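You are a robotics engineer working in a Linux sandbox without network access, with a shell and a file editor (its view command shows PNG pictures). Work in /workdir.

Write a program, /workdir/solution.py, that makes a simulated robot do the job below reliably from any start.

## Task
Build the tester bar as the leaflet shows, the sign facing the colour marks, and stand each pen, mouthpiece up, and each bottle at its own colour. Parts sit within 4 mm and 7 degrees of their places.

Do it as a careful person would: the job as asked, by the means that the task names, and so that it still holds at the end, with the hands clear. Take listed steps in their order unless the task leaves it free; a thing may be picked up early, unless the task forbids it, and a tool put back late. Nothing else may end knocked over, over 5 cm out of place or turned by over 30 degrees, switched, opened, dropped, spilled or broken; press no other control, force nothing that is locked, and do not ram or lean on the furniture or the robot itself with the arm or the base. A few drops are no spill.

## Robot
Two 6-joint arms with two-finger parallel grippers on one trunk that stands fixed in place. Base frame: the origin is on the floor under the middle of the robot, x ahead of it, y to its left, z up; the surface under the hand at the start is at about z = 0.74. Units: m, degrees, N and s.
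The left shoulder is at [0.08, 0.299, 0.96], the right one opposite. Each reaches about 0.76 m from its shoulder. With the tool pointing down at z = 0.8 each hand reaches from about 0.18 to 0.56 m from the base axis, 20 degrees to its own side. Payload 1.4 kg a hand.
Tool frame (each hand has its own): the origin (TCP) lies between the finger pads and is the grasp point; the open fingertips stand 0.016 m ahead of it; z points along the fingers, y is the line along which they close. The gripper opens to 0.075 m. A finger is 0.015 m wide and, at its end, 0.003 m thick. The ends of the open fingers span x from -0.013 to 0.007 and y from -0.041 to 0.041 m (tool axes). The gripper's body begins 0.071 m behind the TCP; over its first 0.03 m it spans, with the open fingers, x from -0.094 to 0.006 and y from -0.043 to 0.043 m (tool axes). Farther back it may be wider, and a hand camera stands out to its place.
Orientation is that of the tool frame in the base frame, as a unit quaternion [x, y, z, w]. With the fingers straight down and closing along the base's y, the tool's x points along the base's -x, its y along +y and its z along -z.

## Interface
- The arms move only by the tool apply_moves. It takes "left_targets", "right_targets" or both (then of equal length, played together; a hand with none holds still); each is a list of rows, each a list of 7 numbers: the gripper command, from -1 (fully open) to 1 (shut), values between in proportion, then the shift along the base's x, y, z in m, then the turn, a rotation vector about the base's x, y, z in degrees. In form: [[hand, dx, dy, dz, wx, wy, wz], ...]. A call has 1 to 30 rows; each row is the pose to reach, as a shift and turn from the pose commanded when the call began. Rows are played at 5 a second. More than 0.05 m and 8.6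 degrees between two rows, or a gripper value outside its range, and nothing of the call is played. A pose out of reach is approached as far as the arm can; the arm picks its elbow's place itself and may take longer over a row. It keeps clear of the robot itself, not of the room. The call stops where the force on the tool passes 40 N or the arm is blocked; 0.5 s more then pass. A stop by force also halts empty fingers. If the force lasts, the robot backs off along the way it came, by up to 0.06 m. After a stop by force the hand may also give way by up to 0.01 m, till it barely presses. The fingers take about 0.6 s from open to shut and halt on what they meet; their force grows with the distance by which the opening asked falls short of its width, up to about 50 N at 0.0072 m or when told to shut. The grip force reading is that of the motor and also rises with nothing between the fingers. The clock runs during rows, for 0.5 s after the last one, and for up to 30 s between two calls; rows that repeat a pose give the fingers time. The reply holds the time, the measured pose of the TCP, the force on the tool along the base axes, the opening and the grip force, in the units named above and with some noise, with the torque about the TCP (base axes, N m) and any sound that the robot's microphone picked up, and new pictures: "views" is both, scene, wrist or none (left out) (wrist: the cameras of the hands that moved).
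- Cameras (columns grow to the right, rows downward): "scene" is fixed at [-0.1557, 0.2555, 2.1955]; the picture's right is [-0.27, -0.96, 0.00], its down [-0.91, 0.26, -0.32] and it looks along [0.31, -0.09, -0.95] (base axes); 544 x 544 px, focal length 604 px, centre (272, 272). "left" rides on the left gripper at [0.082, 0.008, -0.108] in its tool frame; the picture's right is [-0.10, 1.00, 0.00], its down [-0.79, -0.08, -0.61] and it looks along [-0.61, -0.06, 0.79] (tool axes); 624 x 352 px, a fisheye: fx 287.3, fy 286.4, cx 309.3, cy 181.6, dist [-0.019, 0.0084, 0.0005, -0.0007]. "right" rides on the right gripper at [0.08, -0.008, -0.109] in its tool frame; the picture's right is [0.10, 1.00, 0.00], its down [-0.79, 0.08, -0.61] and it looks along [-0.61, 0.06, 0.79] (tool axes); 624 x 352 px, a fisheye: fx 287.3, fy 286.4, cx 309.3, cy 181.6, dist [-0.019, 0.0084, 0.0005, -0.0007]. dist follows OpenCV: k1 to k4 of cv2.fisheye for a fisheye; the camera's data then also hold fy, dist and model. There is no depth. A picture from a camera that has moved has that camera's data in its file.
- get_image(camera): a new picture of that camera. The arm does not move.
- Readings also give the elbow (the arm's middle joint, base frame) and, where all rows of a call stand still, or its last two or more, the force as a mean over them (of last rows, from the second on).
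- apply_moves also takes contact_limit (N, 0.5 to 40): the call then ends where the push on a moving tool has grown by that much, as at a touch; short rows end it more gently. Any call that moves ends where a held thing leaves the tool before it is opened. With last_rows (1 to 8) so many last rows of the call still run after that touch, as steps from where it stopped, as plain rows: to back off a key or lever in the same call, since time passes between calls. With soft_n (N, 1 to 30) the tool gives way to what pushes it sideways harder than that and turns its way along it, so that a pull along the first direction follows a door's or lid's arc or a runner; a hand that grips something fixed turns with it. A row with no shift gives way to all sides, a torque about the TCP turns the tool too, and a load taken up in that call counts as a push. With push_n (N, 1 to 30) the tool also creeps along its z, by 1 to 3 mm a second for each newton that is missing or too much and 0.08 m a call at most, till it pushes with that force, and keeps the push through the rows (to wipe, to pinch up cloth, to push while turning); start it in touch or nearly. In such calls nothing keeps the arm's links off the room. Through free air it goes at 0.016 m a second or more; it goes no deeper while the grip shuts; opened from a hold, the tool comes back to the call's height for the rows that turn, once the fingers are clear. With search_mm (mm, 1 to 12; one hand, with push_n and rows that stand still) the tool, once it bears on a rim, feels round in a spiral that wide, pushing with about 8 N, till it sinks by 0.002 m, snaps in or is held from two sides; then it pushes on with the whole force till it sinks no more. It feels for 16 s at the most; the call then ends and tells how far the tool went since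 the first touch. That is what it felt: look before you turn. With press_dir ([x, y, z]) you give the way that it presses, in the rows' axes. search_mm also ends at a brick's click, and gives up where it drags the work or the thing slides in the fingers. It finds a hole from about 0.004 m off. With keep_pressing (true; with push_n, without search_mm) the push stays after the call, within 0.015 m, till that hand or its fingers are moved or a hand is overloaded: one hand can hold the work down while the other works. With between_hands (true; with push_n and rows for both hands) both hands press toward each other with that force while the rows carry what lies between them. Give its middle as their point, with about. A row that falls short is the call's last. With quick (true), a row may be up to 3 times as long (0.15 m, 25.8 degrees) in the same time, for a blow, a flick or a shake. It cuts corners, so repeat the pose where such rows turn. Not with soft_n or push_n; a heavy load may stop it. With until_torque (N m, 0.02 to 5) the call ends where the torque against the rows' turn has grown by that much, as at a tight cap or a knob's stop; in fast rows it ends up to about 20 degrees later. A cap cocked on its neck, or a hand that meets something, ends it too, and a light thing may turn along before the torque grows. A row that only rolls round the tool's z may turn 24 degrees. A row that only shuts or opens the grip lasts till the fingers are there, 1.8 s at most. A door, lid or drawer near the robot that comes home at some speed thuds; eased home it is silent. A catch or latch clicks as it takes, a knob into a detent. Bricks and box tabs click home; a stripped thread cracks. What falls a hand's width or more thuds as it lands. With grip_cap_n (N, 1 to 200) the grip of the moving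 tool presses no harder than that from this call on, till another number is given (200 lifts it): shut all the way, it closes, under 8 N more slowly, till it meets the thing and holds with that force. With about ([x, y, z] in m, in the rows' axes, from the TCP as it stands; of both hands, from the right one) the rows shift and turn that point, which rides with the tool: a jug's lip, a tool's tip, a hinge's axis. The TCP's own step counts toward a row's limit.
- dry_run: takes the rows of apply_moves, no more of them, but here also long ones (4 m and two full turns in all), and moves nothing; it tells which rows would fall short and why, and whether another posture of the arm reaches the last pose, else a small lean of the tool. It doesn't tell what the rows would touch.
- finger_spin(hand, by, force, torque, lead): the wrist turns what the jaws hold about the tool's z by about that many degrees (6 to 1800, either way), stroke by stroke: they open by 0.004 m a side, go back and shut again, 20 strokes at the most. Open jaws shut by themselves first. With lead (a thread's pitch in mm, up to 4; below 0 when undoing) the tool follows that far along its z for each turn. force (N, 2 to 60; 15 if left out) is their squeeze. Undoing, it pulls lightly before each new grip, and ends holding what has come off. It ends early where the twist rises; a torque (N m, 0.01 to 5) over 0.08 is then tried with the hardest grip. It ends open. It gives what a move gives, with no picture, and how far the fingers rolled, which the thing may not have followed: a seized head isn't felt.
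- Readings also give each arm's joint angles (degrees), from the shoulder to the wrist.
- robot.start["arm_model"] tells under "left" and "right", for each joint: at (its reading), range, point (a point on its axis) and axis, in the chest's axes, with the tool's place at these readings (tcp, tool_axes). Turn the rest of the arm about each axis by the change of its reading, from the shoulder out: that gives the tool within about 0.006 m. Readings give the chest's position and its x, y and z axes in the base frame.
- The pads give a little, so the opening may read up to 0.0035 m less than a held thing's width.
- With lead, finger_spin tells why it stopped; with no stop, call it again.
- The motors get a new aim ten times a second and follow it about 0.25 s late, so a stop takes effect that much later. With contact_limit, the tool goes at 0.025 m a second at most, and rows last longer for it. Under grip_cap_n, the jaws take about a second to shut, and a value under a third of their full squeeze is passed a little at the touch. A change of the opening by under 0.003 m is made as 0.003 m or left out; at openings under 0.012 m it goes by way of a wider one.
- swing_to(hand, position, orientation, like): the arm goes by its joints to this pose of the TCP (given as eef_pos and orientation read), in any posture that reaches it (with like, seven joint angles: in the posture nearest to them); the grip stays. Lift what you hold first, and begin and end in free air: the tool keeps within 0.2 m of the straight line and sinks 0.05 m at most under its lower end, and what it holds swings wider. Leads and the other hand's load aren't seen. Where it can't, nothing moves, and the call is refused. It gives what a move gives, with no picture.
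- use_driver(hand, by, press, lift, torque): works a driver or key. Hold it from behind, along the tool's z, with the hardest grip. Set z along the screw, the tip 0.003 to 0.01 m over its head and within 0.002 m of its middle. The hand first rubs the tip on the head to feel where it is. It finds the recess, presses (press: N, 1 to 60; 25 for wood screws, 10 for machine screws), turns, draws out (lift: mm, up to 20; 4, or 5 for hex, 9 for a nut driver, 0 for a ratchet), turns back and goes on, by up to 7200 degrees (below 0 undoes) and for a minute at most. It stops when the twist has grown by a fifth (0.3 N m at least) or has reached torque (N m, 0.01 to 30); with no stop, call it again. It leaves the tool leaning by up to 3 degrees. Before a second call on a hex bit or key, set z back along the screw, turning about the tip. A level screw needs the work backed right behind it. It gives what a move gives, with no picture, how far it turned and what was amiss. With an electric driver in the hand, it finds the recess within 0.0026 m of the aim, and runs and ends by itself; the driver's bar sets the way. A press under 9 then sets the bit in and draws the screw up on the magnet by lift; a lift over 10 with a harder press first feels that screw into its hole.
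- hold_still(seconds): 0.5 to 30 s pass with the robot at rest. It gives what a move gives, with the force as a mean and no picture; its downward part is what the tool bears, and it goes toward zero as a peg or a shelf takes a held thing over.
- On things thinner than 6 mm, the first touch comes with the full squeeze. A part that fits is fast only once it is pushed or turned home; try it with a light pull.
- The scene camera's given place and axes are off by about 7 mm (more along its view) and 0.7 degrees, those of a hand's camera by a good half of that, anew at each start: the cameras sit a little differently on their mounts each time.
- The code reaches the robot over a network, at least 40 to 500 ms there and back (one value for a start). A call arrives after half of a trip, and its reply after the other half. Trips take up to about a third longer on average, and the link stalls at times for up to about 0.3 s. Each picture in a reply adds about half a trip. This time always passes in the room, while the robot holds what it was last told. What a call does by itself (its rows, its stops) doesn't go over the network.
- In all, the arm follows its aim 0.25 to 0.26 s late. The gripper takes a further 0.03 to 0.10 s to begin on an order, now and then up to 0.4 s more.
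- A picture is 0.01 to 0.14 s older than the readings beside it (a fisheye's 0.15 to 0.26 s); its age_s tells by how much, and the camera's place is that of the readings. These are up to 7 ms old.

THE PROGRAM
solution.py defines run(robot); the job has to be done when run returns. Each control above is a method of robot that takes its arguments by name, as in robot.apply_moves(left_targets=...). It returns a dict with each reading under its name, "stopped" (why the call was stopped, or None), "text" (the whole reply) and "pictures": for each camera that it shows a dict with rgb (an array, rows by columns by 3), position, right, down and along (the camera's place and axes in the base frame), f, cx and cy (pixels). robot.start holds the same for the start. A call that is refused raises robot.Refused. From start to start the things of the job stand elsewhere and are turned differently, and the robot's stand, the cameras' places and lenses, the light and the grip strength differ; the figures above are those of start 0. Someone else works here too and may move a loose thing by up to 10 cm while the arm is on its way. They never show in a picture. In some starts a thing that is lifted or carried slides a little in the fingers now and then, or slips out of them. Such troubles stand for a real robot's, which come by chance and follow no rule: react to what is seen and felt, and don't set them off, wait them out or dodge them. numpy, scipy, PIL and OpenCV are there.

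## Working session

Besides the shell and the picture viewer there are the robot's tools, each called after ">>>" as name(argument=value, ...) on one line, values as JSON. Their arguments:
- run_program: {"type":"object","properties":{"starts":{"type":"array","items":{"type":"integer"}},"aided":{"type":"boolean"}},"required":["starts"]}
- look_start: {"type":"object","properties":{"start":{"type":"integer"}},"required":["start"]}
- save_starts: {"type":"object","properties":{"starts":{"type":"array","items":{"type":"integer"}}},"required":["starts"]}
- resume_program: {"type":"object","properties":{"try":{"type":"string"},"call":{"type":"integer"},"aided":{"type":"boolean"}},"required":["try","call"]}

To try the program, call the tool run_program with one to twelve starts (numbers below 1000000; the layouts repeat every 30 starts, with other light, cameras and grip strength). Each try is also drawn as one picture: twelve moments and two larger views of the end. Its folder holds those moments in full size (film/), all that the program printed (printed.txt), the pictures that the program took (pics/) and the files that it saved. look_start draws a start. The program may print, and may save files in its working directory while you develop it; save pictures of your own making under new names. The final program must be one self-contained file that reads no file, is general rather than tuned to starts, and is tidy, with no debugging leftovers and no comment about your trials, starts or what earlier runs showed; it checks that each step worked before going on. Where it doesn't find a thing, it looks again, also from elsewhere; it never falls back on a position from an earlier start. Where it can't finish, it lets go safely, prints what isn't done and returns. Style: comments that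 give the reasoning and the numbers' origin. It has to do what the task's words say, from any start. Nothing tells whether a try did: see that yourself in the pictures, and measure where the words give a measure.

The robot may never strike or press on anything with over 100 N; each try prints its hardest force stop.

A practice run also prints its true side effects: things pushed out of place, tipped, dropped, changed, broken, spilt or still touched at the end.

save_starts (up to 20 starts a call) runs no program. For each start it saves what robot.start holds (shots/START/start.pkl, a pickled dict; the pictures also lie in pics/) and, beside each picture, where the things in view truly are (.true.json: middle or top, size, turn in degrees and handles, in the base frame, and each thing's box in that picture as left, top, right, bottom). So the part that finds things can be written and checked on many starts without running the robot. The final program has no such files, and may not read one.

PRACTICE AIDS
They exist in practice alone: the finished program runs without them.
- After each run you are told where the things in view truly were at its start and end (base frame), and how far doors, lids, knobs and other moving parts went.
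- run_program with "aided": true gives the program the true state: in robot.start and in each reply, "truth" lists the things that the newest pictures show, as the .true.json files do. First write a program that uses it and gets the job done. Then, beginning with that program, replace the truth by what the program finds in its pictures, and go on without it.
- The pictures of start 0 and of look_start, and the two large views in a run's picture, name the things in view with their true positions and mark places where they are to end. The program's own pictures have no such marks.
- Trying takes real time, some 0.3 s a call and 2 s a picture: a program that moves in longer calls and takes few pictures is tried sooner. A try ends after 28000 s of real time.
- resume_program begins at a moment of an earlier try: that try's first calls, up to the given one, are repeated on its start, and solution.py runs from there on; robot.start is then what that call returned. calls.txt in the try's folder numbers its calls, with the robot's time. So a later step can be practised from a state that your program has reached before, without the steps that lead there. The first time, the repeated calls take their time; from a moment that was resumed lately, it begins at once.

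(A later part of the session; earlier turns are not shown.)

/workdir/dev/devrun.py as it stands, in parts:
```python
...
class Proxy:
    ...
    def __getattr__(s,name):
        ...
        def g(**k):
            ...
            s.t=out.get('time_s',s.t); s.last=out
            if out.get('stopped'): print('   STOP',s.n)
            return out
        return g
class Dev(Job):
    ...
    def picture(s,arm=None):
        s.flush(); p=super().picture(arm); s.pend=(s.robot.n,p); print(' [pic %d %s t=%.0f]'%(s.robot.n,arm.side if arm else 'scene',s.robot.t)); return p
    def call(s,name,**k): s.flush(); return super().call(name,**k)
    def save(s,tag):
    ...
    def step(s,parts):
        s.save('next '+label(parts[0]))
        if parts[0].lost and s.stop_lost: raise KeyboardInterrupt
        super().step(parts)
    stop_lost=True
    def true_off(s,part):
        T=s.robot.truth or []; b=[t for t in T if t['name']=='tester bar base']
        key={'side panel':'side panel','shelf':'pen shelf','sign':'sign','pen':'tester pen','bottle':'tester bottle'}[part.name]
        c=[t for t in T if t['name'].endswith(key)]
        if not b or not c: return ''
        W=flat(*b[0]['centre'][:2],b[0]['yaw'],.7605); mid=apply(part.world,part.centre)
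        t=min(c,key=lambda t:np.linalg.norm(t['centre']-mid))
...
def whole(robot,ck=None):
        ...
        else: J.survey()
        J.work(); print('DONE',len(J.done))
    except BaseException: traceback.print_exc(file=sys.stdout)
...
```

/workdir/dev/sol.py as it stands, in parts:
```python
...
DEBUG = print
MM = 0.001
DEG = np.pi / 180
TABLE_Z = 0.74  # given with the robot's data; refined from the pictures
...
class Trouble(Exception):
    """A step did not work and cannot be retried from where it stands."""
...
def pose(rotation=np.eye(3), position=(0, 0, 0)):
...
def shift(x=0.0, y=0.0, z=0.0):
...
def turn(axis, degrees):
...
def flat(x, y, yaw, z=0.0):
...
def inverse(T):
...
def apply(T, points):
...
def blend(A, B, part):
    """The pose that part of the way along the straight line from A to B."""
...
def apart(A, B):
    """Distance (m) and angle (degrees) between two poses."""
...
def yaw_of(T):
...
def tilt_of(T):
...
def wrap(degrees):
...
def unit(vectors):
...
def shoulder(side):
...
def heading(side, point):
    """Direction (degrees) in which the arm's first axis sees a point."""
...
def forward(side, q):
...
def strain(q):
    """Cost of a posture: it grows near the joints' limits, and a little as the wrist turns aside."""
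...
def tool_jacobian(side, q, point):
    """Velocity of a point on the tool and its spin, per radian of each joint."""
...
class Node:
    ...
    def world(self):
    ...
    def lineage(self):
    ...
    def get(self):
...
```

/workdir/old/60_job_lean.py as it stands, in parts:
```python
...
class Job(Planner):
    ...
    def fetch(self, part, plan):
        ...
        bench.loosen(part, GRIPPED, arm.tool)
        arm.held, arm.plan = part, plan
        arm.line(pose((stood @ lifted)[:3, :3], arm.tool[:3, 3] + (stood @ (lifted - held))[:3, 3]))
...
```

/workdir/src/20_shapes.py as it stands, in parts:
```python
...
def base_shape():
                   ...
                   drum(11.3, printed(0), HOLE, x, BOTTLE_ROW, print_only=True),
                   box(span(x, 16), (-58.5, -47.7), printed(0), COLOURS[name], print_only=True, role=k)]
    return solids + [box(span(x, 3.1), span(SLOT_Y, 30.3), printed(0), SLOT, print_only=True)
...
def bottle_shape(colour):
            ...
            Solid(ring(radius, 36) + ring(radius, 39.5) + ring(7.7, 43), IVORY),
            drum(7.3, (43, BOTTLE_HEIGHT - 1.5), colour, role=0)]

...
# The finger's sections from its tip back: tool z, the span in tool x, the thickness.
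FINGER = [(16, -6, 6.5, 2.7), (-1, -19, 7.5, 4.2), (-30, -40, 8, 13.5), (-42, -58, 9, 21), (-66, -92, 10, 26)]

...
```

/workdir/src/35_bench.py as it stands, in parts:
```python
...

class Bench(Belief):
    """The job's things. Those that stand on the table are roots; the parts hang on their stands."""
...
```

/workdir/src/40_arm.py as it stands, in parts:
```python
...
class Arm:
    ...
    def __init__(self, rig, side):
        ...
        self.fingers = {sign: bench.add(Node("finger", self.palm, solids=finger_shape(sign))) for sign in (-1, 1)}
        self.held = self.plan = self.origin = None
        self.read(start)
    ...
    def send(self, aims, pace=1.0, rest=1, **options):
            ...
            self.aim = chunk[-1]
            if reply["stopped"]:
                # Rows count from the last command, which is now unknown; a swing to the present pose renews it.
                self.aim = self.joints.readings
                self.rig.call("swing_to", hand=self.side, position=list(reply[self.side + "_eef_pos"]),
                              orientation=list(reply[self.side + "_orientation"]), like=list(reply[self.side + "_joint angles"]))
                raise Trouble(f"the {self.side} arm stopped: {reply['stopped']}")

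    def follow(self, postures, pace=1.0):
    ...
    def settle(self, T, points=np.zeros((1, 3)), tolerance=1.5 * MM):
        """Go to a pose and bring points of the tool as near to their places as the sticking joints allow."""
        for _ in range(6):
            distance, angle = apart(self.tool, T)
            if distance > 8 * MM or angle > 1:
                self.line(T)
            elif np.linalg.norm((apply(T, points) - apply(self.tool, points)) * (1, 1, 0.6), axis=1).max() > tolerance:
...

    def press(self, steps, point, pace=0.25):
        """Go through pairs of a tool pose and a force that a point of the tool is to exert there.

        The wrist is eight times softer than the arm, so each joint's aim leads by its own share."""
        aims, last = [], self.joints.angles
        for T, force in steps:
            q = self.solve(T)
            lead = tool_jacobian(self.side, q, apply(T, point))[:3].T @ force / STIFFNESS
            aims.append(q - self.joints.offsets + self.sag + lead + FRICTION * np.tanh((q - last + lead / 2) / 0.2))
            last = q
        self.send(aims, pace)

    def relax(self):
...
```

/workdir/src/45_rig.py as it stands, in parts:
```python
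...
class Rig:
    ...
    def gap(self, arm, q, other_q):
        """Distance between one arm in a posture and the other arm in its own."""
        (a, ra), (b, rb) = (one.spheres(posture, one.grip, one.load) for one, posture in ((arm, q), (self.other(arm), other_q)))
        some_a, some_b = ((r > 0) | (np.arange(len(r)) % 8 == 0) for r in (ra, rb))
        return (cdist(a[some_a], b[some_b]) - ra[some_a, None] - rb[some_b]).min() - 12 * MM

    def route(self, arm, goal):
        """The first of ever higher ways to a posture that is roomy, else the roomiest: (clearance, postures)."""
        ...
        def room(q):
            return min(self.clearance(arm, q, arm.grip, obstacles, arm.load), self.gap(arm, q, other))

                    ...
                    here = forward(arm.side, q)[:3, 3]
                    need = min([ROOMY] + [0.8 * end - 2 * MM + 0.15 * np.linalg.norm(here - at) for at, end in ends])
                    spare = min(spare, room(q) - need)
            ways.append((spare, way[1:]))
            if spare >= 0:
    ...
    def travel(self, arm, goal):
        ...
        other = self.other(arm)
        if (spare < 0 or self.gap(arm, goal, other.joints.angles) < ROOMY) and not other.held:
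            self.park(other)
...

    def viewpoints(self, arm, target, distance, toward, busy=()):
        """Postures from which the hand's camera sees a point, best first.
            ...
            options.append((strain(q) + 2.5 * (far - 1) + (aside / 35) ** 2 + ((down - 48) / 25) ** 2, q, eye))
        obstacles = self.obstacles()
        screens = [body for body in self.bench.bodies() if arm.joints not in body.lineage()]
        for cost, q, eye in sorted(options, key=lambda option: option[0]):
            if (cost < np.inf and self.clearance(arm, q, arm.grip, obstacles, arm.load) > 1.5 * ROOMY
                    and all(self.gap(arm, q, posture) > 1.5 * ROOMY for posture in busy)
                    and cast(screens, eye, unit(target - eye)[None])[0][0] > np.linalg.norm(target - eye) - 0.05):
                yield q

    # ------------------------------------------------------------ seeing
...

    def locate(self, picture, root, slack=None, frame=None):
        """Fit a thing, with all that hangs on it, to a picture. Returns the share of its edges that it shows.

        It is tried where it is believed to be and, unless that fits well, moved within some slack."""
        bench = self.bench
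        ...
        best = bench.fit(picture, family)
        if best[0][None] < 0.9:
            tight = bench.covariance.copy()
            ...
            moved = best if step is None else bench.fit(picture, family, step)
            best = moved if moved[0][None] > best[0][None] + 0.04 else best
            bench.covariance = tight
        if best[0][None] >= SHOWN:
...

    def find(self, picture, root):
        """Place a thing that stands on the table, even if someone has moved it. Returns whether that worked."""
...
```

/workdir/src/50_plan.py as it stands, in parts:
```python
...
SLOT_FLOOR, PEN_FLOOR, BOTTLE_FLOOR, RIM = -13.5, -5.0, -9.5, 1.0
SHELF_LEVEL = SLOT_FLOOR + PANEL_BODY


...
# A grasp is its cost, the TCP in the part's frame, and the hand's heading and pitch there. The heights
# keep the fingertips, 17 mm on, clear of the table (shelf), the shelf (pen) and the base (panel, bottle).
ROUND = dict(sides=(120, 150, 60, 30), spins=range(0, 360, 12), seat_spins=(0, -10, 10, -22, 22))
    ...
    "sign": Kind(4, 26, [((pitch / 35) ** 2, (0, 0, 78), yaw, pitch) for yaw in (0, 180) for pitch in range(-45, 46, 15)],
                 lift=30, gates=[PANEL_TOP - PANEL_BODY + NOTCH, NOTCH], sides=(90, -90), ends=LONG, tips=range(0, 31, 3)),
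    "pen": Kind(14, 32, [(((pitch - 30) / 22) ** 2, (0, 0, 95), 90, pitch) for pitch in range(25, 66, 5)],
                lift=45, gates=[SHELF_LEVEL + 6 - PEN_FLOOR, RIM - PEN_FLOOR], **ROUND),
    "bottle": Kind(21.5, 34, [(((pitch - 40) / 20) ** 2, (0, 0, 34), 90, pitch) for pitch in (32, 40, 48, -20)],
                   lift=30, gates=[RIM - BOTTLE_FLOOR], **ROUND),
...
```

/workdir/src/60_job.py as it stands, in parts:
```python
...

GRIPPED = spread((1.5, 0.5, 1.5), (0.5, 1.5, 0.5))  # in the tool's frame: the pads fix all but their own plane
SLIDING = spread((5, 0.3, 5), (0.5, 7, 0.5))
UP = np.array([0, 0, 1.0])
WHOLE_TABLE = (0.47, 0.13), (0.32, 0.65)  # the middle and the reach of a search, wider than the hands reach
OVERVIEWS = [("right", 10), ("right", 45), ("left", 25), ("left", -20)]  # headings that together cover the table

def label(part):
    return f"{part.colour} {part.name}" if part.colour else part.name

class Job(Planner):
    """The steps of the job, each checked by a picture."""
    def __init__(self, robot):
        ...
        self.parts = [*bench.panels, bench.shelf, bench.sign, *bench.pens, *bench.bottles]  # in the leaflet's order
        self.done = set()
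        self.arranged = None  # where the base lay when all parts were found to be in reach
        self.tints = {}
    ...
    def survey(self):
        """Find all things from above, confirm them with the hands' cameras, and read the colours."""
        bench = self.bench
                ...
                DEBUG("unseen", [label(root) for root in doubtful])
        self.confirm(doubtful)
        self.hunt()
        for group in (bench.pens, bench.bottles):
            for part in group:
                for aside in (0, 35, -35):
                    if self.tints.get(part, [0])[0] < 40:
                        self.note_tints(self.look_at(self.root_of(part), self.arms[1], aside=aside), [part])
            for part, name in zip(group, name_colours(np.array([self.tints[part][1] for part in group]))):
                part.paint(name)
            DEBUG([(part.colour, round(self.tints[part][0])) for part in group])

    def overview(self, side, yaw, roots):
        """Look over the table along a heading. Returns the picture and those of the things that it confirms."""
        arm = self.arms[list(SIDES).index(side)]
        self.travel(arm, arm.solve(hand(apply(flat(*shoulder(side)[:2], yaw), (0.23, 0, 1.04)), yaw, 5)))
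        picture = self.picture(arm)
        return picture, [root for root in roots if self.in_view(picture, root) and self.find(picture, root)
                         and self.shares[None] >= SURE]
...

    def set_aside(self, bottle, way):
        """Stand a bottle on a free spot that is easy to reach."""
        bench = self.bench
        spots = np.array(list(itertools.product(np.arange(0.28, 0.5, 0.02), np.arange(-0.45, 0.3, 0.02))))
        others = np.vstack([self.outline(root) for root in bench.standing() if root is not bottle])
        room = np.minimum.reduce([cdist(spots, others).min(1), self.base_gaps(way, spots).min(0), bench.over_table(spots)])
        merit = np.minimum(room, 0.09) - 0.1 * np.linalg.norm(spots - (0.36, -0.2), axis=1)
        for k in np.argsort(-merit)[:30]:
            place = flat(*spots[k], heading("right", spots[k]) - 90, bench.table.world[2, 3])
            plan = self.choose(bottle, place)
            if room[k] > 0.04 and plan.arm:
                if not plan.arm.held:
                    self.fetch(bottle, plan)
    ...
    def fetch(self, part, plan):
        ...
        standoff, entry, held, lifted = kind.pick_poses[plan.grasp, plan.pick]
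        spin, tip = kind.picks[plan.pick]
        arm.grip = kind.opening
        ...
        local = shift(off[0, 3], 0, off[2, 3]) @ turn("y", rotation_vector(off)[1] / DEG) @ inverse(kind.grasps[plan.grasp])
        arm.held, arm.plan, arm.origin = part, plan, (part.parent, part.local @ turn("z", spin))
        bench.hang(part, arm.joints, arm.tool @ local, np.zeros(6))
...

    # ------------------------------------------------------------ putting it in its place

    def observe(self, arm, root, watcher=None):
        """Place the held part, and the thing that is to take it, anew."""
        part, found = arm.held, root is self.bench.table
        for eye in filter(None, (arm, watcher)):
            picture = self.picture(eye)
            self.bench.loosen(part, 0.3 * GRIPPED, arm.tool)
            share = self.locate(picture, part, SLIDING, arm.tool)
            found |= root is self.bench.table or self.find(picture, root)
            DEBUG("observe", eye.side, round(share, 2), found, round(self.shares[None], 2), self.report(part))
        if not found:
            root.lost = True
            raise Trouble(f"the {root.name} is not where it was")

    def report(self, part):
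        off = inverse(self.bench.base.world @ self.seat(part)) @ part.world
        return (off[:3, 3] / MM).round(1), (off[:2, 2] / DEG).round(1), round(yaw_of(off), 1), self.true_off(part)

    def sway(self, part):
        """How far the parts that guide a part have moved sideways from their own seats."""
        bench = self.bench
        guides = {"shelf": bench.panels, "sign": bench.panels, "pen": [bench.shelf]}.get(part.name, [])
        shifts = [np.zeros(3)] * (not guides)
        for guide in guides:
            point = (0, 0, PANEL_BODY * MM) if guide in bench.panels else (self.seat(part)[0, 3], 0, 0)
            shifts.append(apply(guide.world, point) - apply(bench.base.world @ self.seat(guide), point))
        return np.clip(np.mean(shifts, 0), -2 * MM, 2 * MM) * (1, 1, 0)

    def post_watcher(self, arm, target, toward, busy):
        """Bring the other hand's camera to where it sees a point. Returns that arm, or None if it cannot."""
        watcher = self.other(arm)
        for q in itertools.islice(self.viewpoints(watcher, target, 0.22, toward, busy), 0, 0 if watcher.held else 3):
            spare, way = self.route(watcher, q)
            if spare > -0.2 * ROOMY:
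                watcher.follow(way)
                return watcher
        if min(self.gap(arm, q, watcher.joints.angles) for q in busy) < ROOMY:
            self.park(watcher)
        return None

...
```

```bash
cd /workdir; cp -r src old/src_016; python3 - <<'E'
import re
def sub(f,a,b,n=1):
    s=open(f).read(); assert s.count(a)>=1,(f,a); open(f,'w').write(s.replace(a,b,n))
f='src/20_shapes.py'
sub(f,"drum(7.3, (43, BOTTLE_HEIGHT - 1.5), colour, role=0)]","Solid(ring(7.3, 43) + ring(7.3, BOTTLE_HEIGHT - 3) + ring(5, BOTTLE_HEIGHT - 0.5), colour, role=0)]")
sub(f,"(-42, -58, 9, 21), (-66, -92, 10, 26)]","(-42, -58, 9, 21), (-54, -90, 10, 25),\n          (-66, -92, 10, 26)]")
sub(f,"COLOURS[name], print_only=True, role=k)]","COLOURS[name], print_only=True)]")
f='src/40_arm.py'
sub(f,"self.held = self.plan = self.origin = None","self.held = self.plan = None")
sub(f,'''            if reply["stopped"]:
                # Rows count from the last command, which is now unknown; a swing to the present pose renews it.
                self.aim = self.joints.readings
                self.rig.call("swing_to", hand=self.side, position=list(reply[self.side + "_eef_pos"]),
                              orientation=list(reply[self.side + "_orientation"]), like=list(reply[self.side + "_joint angles"]))
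                raise Trouble(f"the {self.side} arm stopped: {reply['stopped']}")
''','''            if reply["stopped"] or "hand out of reach" in reply["text"]:
                self.renew_aim()
                raise Trouble(f"the {self.side} arm stopped: {reply['stopped'] or 'a row fell short'}")

    def renew_aim(self):
        """Rows count from the last command, which is unknown after a stop; a swing to the present pose renews it."""
        self.aim = self.joints.readings + self.sag
        T = forward(self.side, self.aim)
        self.rig.call("swing_to", hand=self.side, position=T[:3, 3].tolist(), like=np.insert(self.aim, 2, 0).tolist(),
                      orientation=Rotation.from_matrix(T[:3, :3]).as_quat().tolist())
''')
sub(f,'''        for _ in range(6):
            distance, angle = apart(self.tool, T)
            if distance > 8 * MM or angle > 1:
''','''        for tries in range(6):
            distance, angle = apart(self.tool, T)
            if distance > 10 * MM and tries >= 2:
                self.relax()
                raise Trouble(f"something holds the {self.side} hand back")
            if distance > 8 * MM or angle > 1:
''')
sub(f,'''    def press(self, steps, point, pace=0.25):
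        """Go through pairs of a tool pose and a force that a point of the tool is to exert there.

        The wrist is eight times softer than the arm, so each joint's aim leads by its own share."""
        aims, last = [], self.joints.angles
        for T, force in steps:
            q = self.solve(T)
            lead = tool_jacobian(self.side, q, apply(T, point))[:3].T @ force / STIFFNESS
            aims.append(q - self.joints.offsets + self.sag + lead + FRICTION * np.tanh((q - last + lead / 2) / 0.2))
            last = q
        self.send(aims, pace)
''','''    def press(self, T, point, force, pace=0.25):
        """Go toward a pose, at which a point of the tool is to press down with a force.

        The wrist is eight times softer than the arm, so each joint's aim leads by its own share."""
        q = self.solve(T)
        lead = -force * tool_jacobian(self.side, q, apply(T, point))[2] / STIFFNESS
        self.send([q - self.joints.offsets + self.sag + lead + FRICTION * np.tanh((q - self.joints.angles + lead / 2) / 0.2)], pace)
''')
f='src/45_rig.py'
sub(f,'''        """Distance between one arm in a posture and the other arm in its own."""''','''        """Distance between one arm in a posture and the other arm in its own, less what the robot itself keeps."""''')
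sub(f,".min() - 12 * MM\n\n    def route",".min() - 32 * MM\n\n    def route")
sub(f,"return min(self.clearance(arm, q, arm.grip, obstacles, arm.load), self.gap(arm, q, other))","return np.array([self.clearance(arm, q, arm.grip, obstacles, arm.load), self.gap(arm, q, other)])")
sub(f,'''                    need = min([ROOMY] + [0.8 * end - 2 * MM + 0.15 * np.linalg.norm(here - at) for at, end in ends])
                    spare = min(spare, room(q) - need)
''','''                    need = np.min([0.8 * end - 2 * MM + 0.15 * np.linalg.norm(here - at) for at, end in ends], 0)
                    spare = min(spare, *room(q) - np.minimum(need, ROOMY))
''')
sub(f,"if (spare < 0 or self.gap(arm, goal, other.joints.angles) < ROOMY) and not other.held:","if spare < 0 or self.gap(arm, goal, other.joints.angles) < 2 * ROOMY:")
sub(f,'''    def viewpoints(self, arm, target, distance, toward, busy=()):''','''    def in_sight(self, eye, target, middles, radii):
        """Whether the line from a camera to a point passes some spheres by, but for its last 4 cm."""
        line = target - eye
        along = np.clip((middles - eye) @ unit(line), 0, np.linalg.norm(line) - 0.04)
        return (np.linalg.norm(middles - eye - np.outer(along, unit(line)), axis=1) - radii).min() > 6 * MM

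    def viewpoints(self, arm, target, distance, toward, busy=()):''')
sub(f,'''        obstacles = self.obstacles()
        screens = [body for body in self.bench.bodies() if arm.joints not in body.lineage()]
        for cost, q, eye in sorted(options, key=lambda option: option[0]):
            if (cost < np.inf and self.clearance(arm, q, arm.grip, obstacles, arm.load) > 1.5 * ROOMY
                    and all(self.gap(arm, q, posture) > 1.5 * ROOMY for posture in busy)
                    and cast(screens, eye, unit(target - eye)[None])[0][0] > np.linalg.norm(target - eye) - 0.05):
                yield q
''','''        obstacles, other = self.obstacles(), self.other(arm)
        things = [body for body in self.bench.bodies() if self.bench.table in body.lineage()]
        screens = [other.spheres(posture, other.width) for posture in busy[1:3]]
        for cost, q, eye in sorted(options, key=lambda option: option[0]):
            if (cost < np.inf and self.clearance(arm, q, arm.grip, obstacles, arm.load) > 1.5 * ROOMY
                    and all(self.gap(arm, q, posture) > ROOMY for posture in busy)
                    and cast(things, eye, unit(target - eye)[None])[0][0] > np.linalg.norm(target - eye) - 0.025
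                    and all(self.in_sight(eye, target, *screen) for screen in screens + [[a[:8] for a in arm.spheres(q, 0)]])):
                yield q
''')
sub(f,'''    def locate(self, picture, root, slack=None, frame=None):
        """Fit a thing, with all that hangs on it, to a picture. Returns the share of its edges that it shows.

        It is tried where it is believed to be and, unless that fits well, moved within some slack."""''','''    def locate(self, picture, root, slack=None, frame=None, gain=0.04):
        """Fit a thing, with all that hangs on it, to a picture. Returns the share of its edges that it shows.

        It is tried where it is believed to be, and moved within some slack if that gains enough edges."""''')
sub(f,"if best[0][None] < 0.9:","if best[0][None] < 0.94 - gain:")
sub(f,"            best = moved if moved[0][None] > best[0][None] + 0.04 else best\n","            if gain > 0.05: DEBUG('   jump?', label(root), round(best[0][None], 2), round(moved[0][None], 2), ((moved[1] - best[1])[root.slots] / spread(1, 1)).round().astype(int))\n            best = moved if moved[0][None] > best[0][None] + gain else best\n")
sub(f,'''    def find(self, picture, root):''','''    def edge_on(self, picture, part):
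        """Whether a picture shows a plate within 20 degrees of edge-on, which tells little of where it is."""
        size = np.ptp(part.corners, axis=0)
        toward = unit(apply(inverse(part.world), picture.camera.world[:3, 3]) - part.centre)
        return size.min() < 8 * MM and abs(toward[size.argmin()]) < 0.35

    def find(self, picture, root):''')
f='src/50_plan.py'
sub(f,'''gates=[PANEL_TOP - PANEL_BODY + NOTCH, NOTCH], sides=(90, -90), ends=LONG, tips=range(0, 31, 3)),''','''gates=[FORK + NOTCH, FORK, NOTCH], sides=(90, -90), ends=LONG, tips=range(0, 31, 3)),''')
sub(f,"SHELF_LEVEL = SLOT_FLOOR + PANEL_BODY\n","SHELF_LEVEL, FORK = SLOT_FLOOR + PANEL_BODY, PANEL_TOP - PANEL_BODY\n")
sub(f,'''Kind(21.5, 34, [(((pitch - 40) / 20) ** 2, (0, 0, 34), 90, pitch) for pitch in (32, 40, 48, -20)],''','''Kind(14.6, 30, [(((pitch - 40) / 20) ** 2, (0, 0, 60.5), 90, pitch) for pitch in (32, 40, 48, -20)],''')
sub(f,'''# keep the fingertips, 17 mm on, clear of the table (shelf), the shelf (pen) and the base (panel, bottle).''','''# keep the fingertips, 17 mm on, clear of the base (panel), the table (shelf), the shelf (pen) and the bottle's
# shoulder. A bottle is taken by its cap, as the fingers' wide roots then pass over the pen behind it.''')
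s=open('src/60_job.py').read()
a=s.index("def label(part)"); b=s.index("class Job")
open('src/60_job.py','w').write(s[:a]+s[b:])
sub('src/35_bench.py',"class Bench(Belief):",s[a:b]+"class Bench(Belief):")
E
python3 - <<'E'
s=open('/workdir/src/60_job.py').read()
a=s.index("    # ------------------------------------------------------------ putting it in its place")
head=s[:a]
head=head.replace("GRIPPED = spread((1.5, 0.5, 1.5), (0.5, 1.5, 0.5))","GRIPPED = spread((1, 0.4, 1), (0.4, 0.7, 0.4))")
head=head.replace('''UP = np.array([0, 0, 1.0])
''','''ASTRAY = spread((4, 4, 6), (4, 4, 2))  # of a part that has missed its seat
CLEAR_GAIN = 0.13  # a wrong pose can win some edges by chance, but hardly so large a share
''')
head=head.replace('''class Job(Planner):''','''class Seating:
    """Lowers a held part to a place in a thing's frame, through the gates on the way.

    The joints stick and jump by about a millimetre, and the chamfers catch 1.4 mm. So at each gate the
    part is aimed by picture and touched down, and lifted and aimed again if it does not enter."""

    def __init__(self, job, arm, root, place):
        self.job, self.arm, self.root, self.place = job, arm, root, place
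        self.part, self.kind, self.watcher = arm.held, KINDS[arm.held.name], None

    @property
    def ends(self):
        """The points that have to enter, in the tool's frame."""
        return apply(self.part.local, self.kind.ends)

    def sway(self, height):
        """How far the parts that guide this one at a height have moved sideways from their own seats."""
        bench, seat = self.job.bench, self.job.seat
        if self.part in (bench.shelf, bench.sign):
            guides = [(panel, (0, 0, PANEL_BODY * MM)) for panel in bench.panels]
        elif self.part in bench.pens and height > 0.03:
            guides = [(bench.shelf, (self.place[0, 3], 0, 0))]
        else:
            return np.zeros(3)
        shifts = [apply(guide.world, point) - apply(bench.base.world @ seat(guide), point) for guide, point in guides]
        return np.clip(np.mean(shifts, 0), -2 * MM, 2 * MM) * (1, 1, 0)

    def goal(self, height=0.0):
        return shift(*self.sway(height) + (0, 0, height)) @ self.root.world @ self.place

    def tool(self, height):
        return self.goal(height) @ inverse(self.part.local)

    def misses(self, height=0.0):
        return apply(self.part.world, self.kind.ends) - apply(self.goal(height), self.kind.ends)

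    def through(self, gate):
        return self.misses(gate)[:, 2].max() < -2.8 * MM  # deeper than a chamfer

    def observe(self, watched=True):
        """Place the thing that is to take the part, and then the part in the fingers, anew."""
        job, arm, root = self.job, self.arm, self.root
        pictures = [job.picture(eye) for eye in (watched and self.watcher, arm) if eye]
        DEBUG(job.note(self, pictures), end='')
        if root is not job.bench.table and not any([job.find(picture, root) for picture in pictures]):
            root.lost = True
            raise Trouble(f"the {root.name} is not where it was")
        DEBUG('' if root is job.bench.table else f" base {job.shares[None]:.2f}", end='')
        job.bench.loosen(self.part, 0.2 * GRIPPED, arm.tool)
        for picture in pictures:
            share = job.locate(picture, self.part, None if job.edge_on(picture, self.part) else SLIDING, arm.tool, CLEAR_GAIN)
            DEBUG(f" {share:.2f}", end='')
        DEBUG('', job.report(self.part))

    def enter(self, gate):
        """Bring the part through one gate."""
        arm = self.arm
        for attempt in range(12):
            # From the third try on the aim spirals outward, in case the pictures mislead by a little.
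            aside = 0.3 * MM * max(attempt - 1, 0) * np.array([np.cos(2.4 * attempt), np.sin(2.4 * attempt), 0])
            for look in range(3):
                arm.settle(shift(*aside) @ self.tool(gate + 3.5 * MM), self.ends, MM)
                self.observe(look == 0)
                if np.linalg.norm((self.misses(gate) - aside)[:, :2], axis=1).max() < 1.2 * MM:
                    break
            if np.linalg.norm(self.misses(gate), axis=1).max() > 0.014:
                raise Trouble(f"the {label(self.part)} or the {self.root.name} has moved")
            arm.creep(self.ends, apply(self.goal(gate - 4 * MM), self.kind.ends) + aside)
            DEBUG("  creep", round(gate / MM), (self.misses(gate) / MM).round(1).tolist())
            if not self.through(gate) and np.linalg.norm(self.misses(gate)[:, :2], axis=1).max() < 4 * MM:
                # 2 N work a part off a chamfer, and are too little to push the base away.
                arm.press(shift(z=-3 * MM - self.misses(gate)[:, 2].mean()) @ arm.tool, self.ends.mean(0), 2, 1)
                DEBUG("  press", round(gate / MM), (self.misses(gate) / MM).round(1).tolist())
            if self.through(gate):
                return
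            arm.relax()
            arm.line(shift(z=4 * MM) @ arm.tool)
        raise Trouble(f"the {label(self.part)} does not go in")

    def lower(self, gates):
        """Bring the part home, and make sure of it, as only then it stays standing when the fingers open."""
        for gate in gates:
            if not self.through(gate):
                self.enter(gate)
        if not len(gates):
            self.arm.settle(self.tool(3 * MM), self.ends)
        for force in (1, 2.5, 4):
            if self.misses()[:, 2].max() > 1.2 * MM:
                self.arm.press(self.tool(-0.5 * MM), self.ends.mean(0), force)
                DEBUG("  push", (self.misses() / MM).round(1).tolist())
        self.arm.relax()
        if len(gates):
            self.observe()
            if self.misses()[:, 2].max() > 3.5 * MM:
                raise Trouble(f"the {label(self.part)} does not go home")


class Job(Planner):''')
head=head.replace("arm.held, arm.plan, arm.origin = part, plan, (part.parent, part.local @ turn(\"z\", spin))","arm.held, arm.plan = part, plan").replace("spin, tip = kind.picks[plan.pick]","_, tip = kind.picks[plan.pick]")
old=head[head.index("        self.confirm(doubtful)\n"):head.index("    def overview")]
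head=head.replace(old,'''        self.confirm(doubtful)

    def read_colours(self):
        """Name the pens and the bottles; the right camera looks closer at those that it has hardly seen."""
        for group in (self.bench.pens, self.bench.bottles):
            for part in group:
                for aside in (0, 35, -35):
                    if self.tints.get(part, [0])[0] < 40:
                        self.note_tints(self.look_at(self.root_of(part), self.arms[1], aside=aside), [part])
                if not self.tints[part][0]:
                    raise Trouble(f"a {part.name}'s colour cannot be seen")
        for group in (self.bench.pens, self.bench.bottles):
            for part, name in zip(group, name_colours(np.array([self.tints[part][1] for part in group]))):
                part.paint(name)
            DEBUG([(part.colour, round(self.tints[part][0])) for part in group])

''').replace('"""Find all things from above, confirm them with the hands\' cameras, and read the colours."""','"""Find the things from above, and confirm them with the hands\' cameras."""')
head=head.replace('''    def set_aside(self, bottle, way):
        """Stand a bottle on a free spot that is easy to reach."""
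        bench = self.bench
        spots = np.array(list(itertools.product(np.arange(0.28, 0.5, 0.02), np.arange(-0.45, 0.3, 0.02))))
        others = np.vstack([self.outline(root) for root in bench.standing() if root is not bottle])
        room = np.minimum.reduce([cdist(spots, others).min(1), self.base_gaps(way, spots).min(0), bench.over_table(spots)])
        merit = np.minimum(room, 0.09) - 0.1 * np.linalg.norm(spots - (0.36, -0.2), axis=1)
        for k in np.argsort(-merit)[:30]:
            place = flat(*spots[k], heading("right", spots[k]) - 90, bench.table.world[2, 3])
            plan = self.choose(bottle, place)
            if room[k] > 0.04 and plan.arm:
''','''    def free_spots(self, thing, way, near):
        """Spots on the table for a thing, off the base's way: those with the most room first, and then the nearest."""
        spots = np.array(list(itertools.product(np.arange(0.28, 0.5, 0.02), np.arange(-0.45, 0.55, 0.02))))
        others = np.vstack([self.outline(root) for root in self.bench.standing() if root is not thing])
        room = np.minimum.reduce([cdist(spots, others).min(1), self.base_gaps(way, spots).min(0), self.bench.over_table(spots)])
        merit = np.minimum(room, 0.09) - 0.1 * np.linalg.norm(spots - near, axis=1)
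        return [spots[k] for k in np.argsort(-merit)[:30] if room[k] > 0.04]

    def set_aside(self, bottle, way):
        """Stand a bottle on a free spot that is easy to reach."""
        bench = self.bench
        for spot in self.free_spots(bottle, way, (0.36, -0.2)):
            place = flat(*spot, heading("right", spot) - 90, bench.table.world[2, 3])
            plan = self.choose(bottle, place)
            if plan.arm:
''')
tail='''    # ------------------------------------------------------------ putting it in its place

    def report(self, part):
        off = inverse(self.bench.base.world @ self.seat(part)) @ part.world
        return (off[:3, 3] / MM).round(1), (off[:2, 2] / DEG).round(1), round(yaw_of(off), 1), self.true_off(part)

    def post_watcher(self, arm, target, toward, busy):
        """Bring the other hand's camera to where it sees a point. Returns that arm, or None if it cannot."""
        watcher = self.other(arm)
        for q in itertools.islice(self.viewpoints(watcher, target, 0.22, toward, busy), 0, 0 if watcher.held else 4):
            spare, way = self.route(watcher, q)
            if spare > -0.2 * ROOMY:
                watcher.follow(way)
                return watcher
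        if min(self.gap(arm, q, watcher.joints.angles) for q in busy) < ROOMY:
            self.park(watcher)
        return None

    def put(self, arm, root, place, gates):
        """Bring the held part to a place in a thing's frame and let it go there. Returns the arm that watched."""
        part, kind = arm.held, KINDS[arm.held.name]
        plan = self.choose(part, root.world @ place)
        if not plan.arm:
            raise Trouble(f"the {label(part)}'s place is out of reach")
        spin = turn("z", kind.puts[plan.put])
        seating = Seating(self, arm, root, place @ spin)
        planned = seating.goal()
        self.travel(arm, arm.solve(seating.tool(max(gates, default=0) + 0.025)))
        if len(gates):
            seating.watcher = self.post_watcher(arm, seating.goal(gates[0] + 0.01)[:3, 3], yaw_of(root.world) + kind.sides,
                                                arm.solve(planned @ kind.put_poses[plan.grasp, 0]))
        seating.observe()
        if np.any(np.greater(apart(planned, seating.goal()), (0.02, 8))):
            raise Trouble(f"the {root.name} has moved")
        seating.lower(gates)
        # Once let go, a part settles most of the way into its place.
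        height, arm.held = abs(seating.misses()[:, 2].mean()), None
        self.bench.hang(part, root, blend(root.world @ place, part.world @ inverse(spin), 0.3), spread((1, 1, max(height / MM, 1)), 1.5))
        arm.set_grip(kind.opening)
        arm.line(arm.tool @ shift(z=-0.05))
        return seating.watcher

    def mount(self, part):
        """Bring a part to its seat, and see that it sits there."""
        base = self.bench.base
        plan = self.choose(part, base.world @ self.seat(part))
        DEBUG("plan", label(part), plan.cost, plan.arm and plan.arm.side, plan[2:])
        if not plan.arm:
            self.arranged = None
            raise Trouble(f"the {label(part)} is out of reach")
        self.shunned[part, plan.arm, plan.grasp] += 0.7  # another try then takes another grasp
        if not plan.arm.held:
            self.fetch(part, plan)
        watcher = self.put(plan.arm, base, self.seat(part), KINDS[part.name].gates)
        self.done.add(part)
        self.check(part, [eye for eye in (watcher, plan.arm) if eye])

    def sits(self, part):
        """Whether a part is in its seat, to within some three quarters of the 4 mm and 7 degrees allowed."""
        off = inverse(self.bench.base.world @ self.seat(part)) @ part.world
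        return np.abs(apply(off, part.centre) - part.centre).max() < 3.2 * MM and tilt_of(off) < 6

    def views(self, part, eyes):
        """Pictures of a part on the base: from where some hands are, and then from each of its good sides."""
        yield from map(self.picture, eyes)
        target = apply(part.world, part.centre + (0, 0, 0.4 * np.ptp(part.corners[:, 2])))
        for side in KINDS[part.name].sides:
            toward = yaw_of(self.bench.base.world) + side
            arm = min(self.arms, key=lambda arm: abs(wrap(heading(arm.side, target) - toward)))
            for q in itertools.islice(self.viewpoints(arm, target, 0.22, toward), 1):
                with contextlib.suppress(Trouble):
                    self.travel(arm, q)
                    yield self.picture(arm)

    def check(self, part, eyes=()):
        """Make sure that a part sits in its seat; if it does not, it is to be done again."""
        seen = 0
        for picture in self.views(part, eyes):
            if self.find(picture, self.bench.base) and not self.edge_on(picture, part):
                share = self.locate(picture, part, ASTRAY, None, CLEAR_GAIN)
                DEBUG("placed", round(share, 2), self.report(part))
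                seen += share >= SHOWN
                if share >= SHOWN and self.sits(part):
                    return
                if seen == 2:
                    break
        self.done.discard(part)
        part.lost = not seen
        raise Trouble(f"the {label(part)} does not sit in its place")

    # ------------------------------------------------------------ the whole

    def inspect(self):
        """Look the finished bar over, as later steps may have disturbed earlier ones."""
        base, shown = self.bench.base, collections.Counter()
        for arm, aside in zip(self.arms, (-25, 25)):
            self.look_at(base, arm, aside=wrap(yaw_of(base.world) + 90 + aside - heading(arm.side, base.world[:3, 3])))
            for part in self.parts:
                shown[part] = np.fmax(shown[part], self.shares[part])
            DEBUG("inspect", [round(self.shares[part], 2) for part in self.parts])
        for part in self.parts:
            if shown[part] < SHOWN or not self.sits(part):
                self.check(part)
        self.inspected = True

    def step(self, parts):
        """Do the next thing that is needed for the first of these parts."""
        bench, base = self.bench, self.bench.base
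        if any(root.lost for root in bench.roots):
            self.hunt()
        elif not bench.pens[0].colour:
            self.read_colours()
        elif not parts:
            self.inspect()
        elif parts[0].lost:
            raise Trouble(f"the {label(parts[0])} is lost")
        elif self.arranged is None:
            for arm in self.arms:
                if arm.held:
                    self.park(arm)
            self.arrange(parts)
        elif np.any(np.greater(apart(self.arranged, base.world), (0.02, 8))) and self.rehearse(parts, base.world) == np.inf:
            self.arranged = base.world  # should sliding it back fail, the parts in reach can still be done
            self.arrange(parts)
        else:
            self.mount(parts[0])

    def recover(self):
        """After a trouble, see what the hands still hold, and take that clear of the base."""
        self.call("hold_still", seconds=0.5)
        for arm in self.arms:
            part = arm.held
            if part and arm.width < KINDS[part.name].width / 2:
                print(f"the {label(part)} has slipped out of the fingers")
                self.bench.hang(part, self.bench.table, part.world, on_table(0, 0))
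                arm.held, part.lost = None, True
            elif part:
                self.lift_clear(arm)

    def work(self):
        """Take steps until all is done and inspected, or until one part has used up its tries."""
        tries = collections.Counter()
        while not self.inspected:
            parts = [part for part in self.parts if part not in self.done]
            tries[len(parts)] += 1
            if tries[len(parts)] > 12:
                return
            try:
                self.step(parts)
            except Trouble as trouble:
                print(trouble)
                with contextlib.suppress(Trouble):
                    self.recover()

    def set_down(self, arm):
        """Lower what a hand holds to a free spot of the table, and let it go there."""
        part = arm.held
        for spot in self.free_spots(part, self.bench.base.world[None], apply(flat(*shoulder(arm.side)[:2], 0), (0.3, 0, 0))[:2]):
            T = flat(*spot, heading(arm.side, spot) - yaw_of(arm.tool) + 180) @ pose(arm.tool[:3, :3])
            T[2, 3] = TABLE_Z + 2 * MM - apply(T, arm.load)[:, 2].min()
            if strain(arm.solve(T)) < np.inf and self.clearance(arm, arm.solve(shift(z=0.02) @ T), 0, self.obstacles(), arm.load) > 0.01:
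                self.travel(arm, arm.solve(shift(z=0.06) @ T))
                arm.settle(T)
                arm.held, part.lost = None, True
                arm.set_grip(FULL_OPENING)
                return arm.line(shift(z=0.1) @ arm.tool)

    def finish(self):
        """Leave the hands empty and clear, and tell what is not done."""
        for arm in self.arms:
            with contextlib.suppress(Trouble):
                if arm.held:
                    self.set_down(arm)
                self.park(arm)
        undone = [label(part) for part in self.parts if part not in self.done]
        print("not done: " + ", ".join(undone) if undone else "all parts are in their places" if self.inspected
              else "all parts were put in their places, but the last look at them failed")


def run(robot):
    job = Job(robot)
    try:
        with contextlib.suppress(Trouble):  # what the first look misses is hunted for later
            job.survey()
        job.work()
    finally:
        job.finish()
'''
head=head.replace("        self.done = set()\n","        self.done, self.inspected = set(), False\n")
open('/workdir/src/60_job.py','w').write(head+tail)
E
python3 build.py; cd /workdir; OMP_NUM_THREADS=1 timeout 550 python3 dev/tplan.py 0 1 2 3 4 5 6 7 8 9 10 11 12 13 14 > v/a.txt & OMP_NUM_THREADS=1 timeout 550 python3 dev/tplan.py 15 16 17 18 19 20 21 22 23 24 25 26 27 28 29 > v/b.txt; wait; cat v/a.txt v/b.txt
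```

```text
0 11s [0.4 0.3] -82 steps 23 block 0 ['l22'] cost 12.7
1 6s [0.3 0.1] -25 steps 10 block 0 ['l9'] cost 16.9
2 10s [0.4 0.2] -124 steps 8 block 0 ['l7'] cost 25.8
3 11s [0.4 0.1] -24 steps 19 block 0 ['l18'] cost 14.1
4 13s [0.4 0.1] -30 steps 20 block 0 ['l19'] cost 15.9
5 5s [0.4 0.2] -36 steps 10 block 0 ['l9'] cost 17.9
6 8s [0.4 0.2] -101 steps 12 block 0 ['l11'] cost 12.9
7 16s [0.4 0.1] -40 steps 9 block 1 ['r8'] cost 13.3
8 10s [0.4 0.1] -35 steps 6 block 0 ['r5'] cost 18.0
9 15s [0.4 0.1] -30 steps 14 block 0 ['l13'] cost 15.8
10 9s [0.4 0.2] -98 steps 16 block 0 ['l15'] cost 14.7
11 8s [0.4 0.2] -40 steps 8 block 0 ['l7'] cost 17.1
12 5s [0.4 0.1] -42 steps 9 block 0 ['r8'] cost 15.5
13 7s [0.3 0.2] -16 steps 12 block 0 ['l11'] cost 16.7
14 9s [0.4 0.2] -29 steps 18 block 0 ['l17'] cost 13.5
15 8s [0.4 0.1] -40 steps 18 block 0 ['l17'] cost 14.2
16 8s [0.4 0.2] -35 steps 9 block 1 ['l8'] cost 12.1
17 11s [0.4 0.1] -30 steps 19 block 0 ['l18'] cost 15.8
18 11s [0.4 0.1] -40 steps 16 block 0 ['l15'] cost 15.6
19 13s [0.4 0.2] -27 steps 6 block 1 ['l5'] cost 15.9
20 6s [0.4 0.2] -32 steps 18 block 0 ['l17'] cost 14.8
21 24s [0.4 0.2] -75 steps 9 block 0 ['l8'] cost 28.1
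22 8s [0.4 0.1] -29 steps 24 block 0 ['l23'] cost 14.0
23 9s [0.4 0.2] -33 steps 7 block 0 ['l6'] cost 13.6
24 7s [0.4 0.2] -23 steps 7 block 0 ['l6'] cost 15.4
25 7s [0.4 0.1] -39 steps 7 block 0 ['r6'] cost 14.7
26 7s [0.4 0.1] -35 steps 14 block 0 ['l13'] cost 13.8
27 5s [0.4 0.1] -35 steps 21 block 0 ['l20'] cost 17.0
28 21s [0.4 0.1] -48 steps 12 block 0 ['l11'] cost 19.6
29 12s [0.3 0.1] -30 steps 9 block 0 ['r8'] cost 14.5
```

```bash
cd /workdir; python3 - <<'E'
s=open('dev/devrun.py').read()
s=s.replace("p=super().picture(arm); s.pend","p=super().picture(arm); p.n=s.robot.n; p.side=arm and arm.side; s.pend")
s=s.replace("    stop_lost=True\n",'''    stop_lost=True
    def note(s,seating,pictures):
        N=s.bench.nodes
        pickle.dump(dict(nodes=[(n.parent and N.index(n.parent),n.local,n.lost,n.colour) for n in N],joints=[(a.joints.readings,a.joints.errors,a.width) for a in s.arms],
            cov=s.bench.covariance.astype('f8'),arm=s.arms.index(seating.arm),part=N.index(seating.part),root=N.index(seating.root),pics=[(p.side,p.n) for p in pictures],truth=s.robot.truth),open('ob_%03d.pkl'%s.robot.n,'wb'))
        return 'obs'
''')
s=s.replace("s.save('next '+label(parts[0]))\n        if parts[0].lost and s.stop_lost: raise KeyboardInterrupt","s.save('next '+(label(parts[0]) if parts else 'inspect'))\n        if parts and parts[0].lost and parts[0] not in s.bench.standing()+[r for r in s.bench.roots if r.parent is s.bench.table] and s.stop_lost: raise KeyboardInterrupt")
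s=s.replace("J.work(); print('DONE',len(J.done))","J.work(); print('DONE',len(J.done),J.inspected); J.save('worked'); J.finish()")
s=s.replace("if out.get('stopped'): print('   STOP',s.n)","if out.get('stopped'): print('   STOP',s.n)\n            for k in out:\n                if 'out of reach' in k: print('   SHORT',s.n,out[k])")
open('dev/devrun.py','w').write(s)
E
cat > solution.py <<'E'
import sys; sys.path.insert(0,'/workdir/dev')
from devrun import *
def run(robot): whole(robot)
E
python3 -m pyflakes dev/sol.py 2>/dev/null
```

```text
(no output)
```

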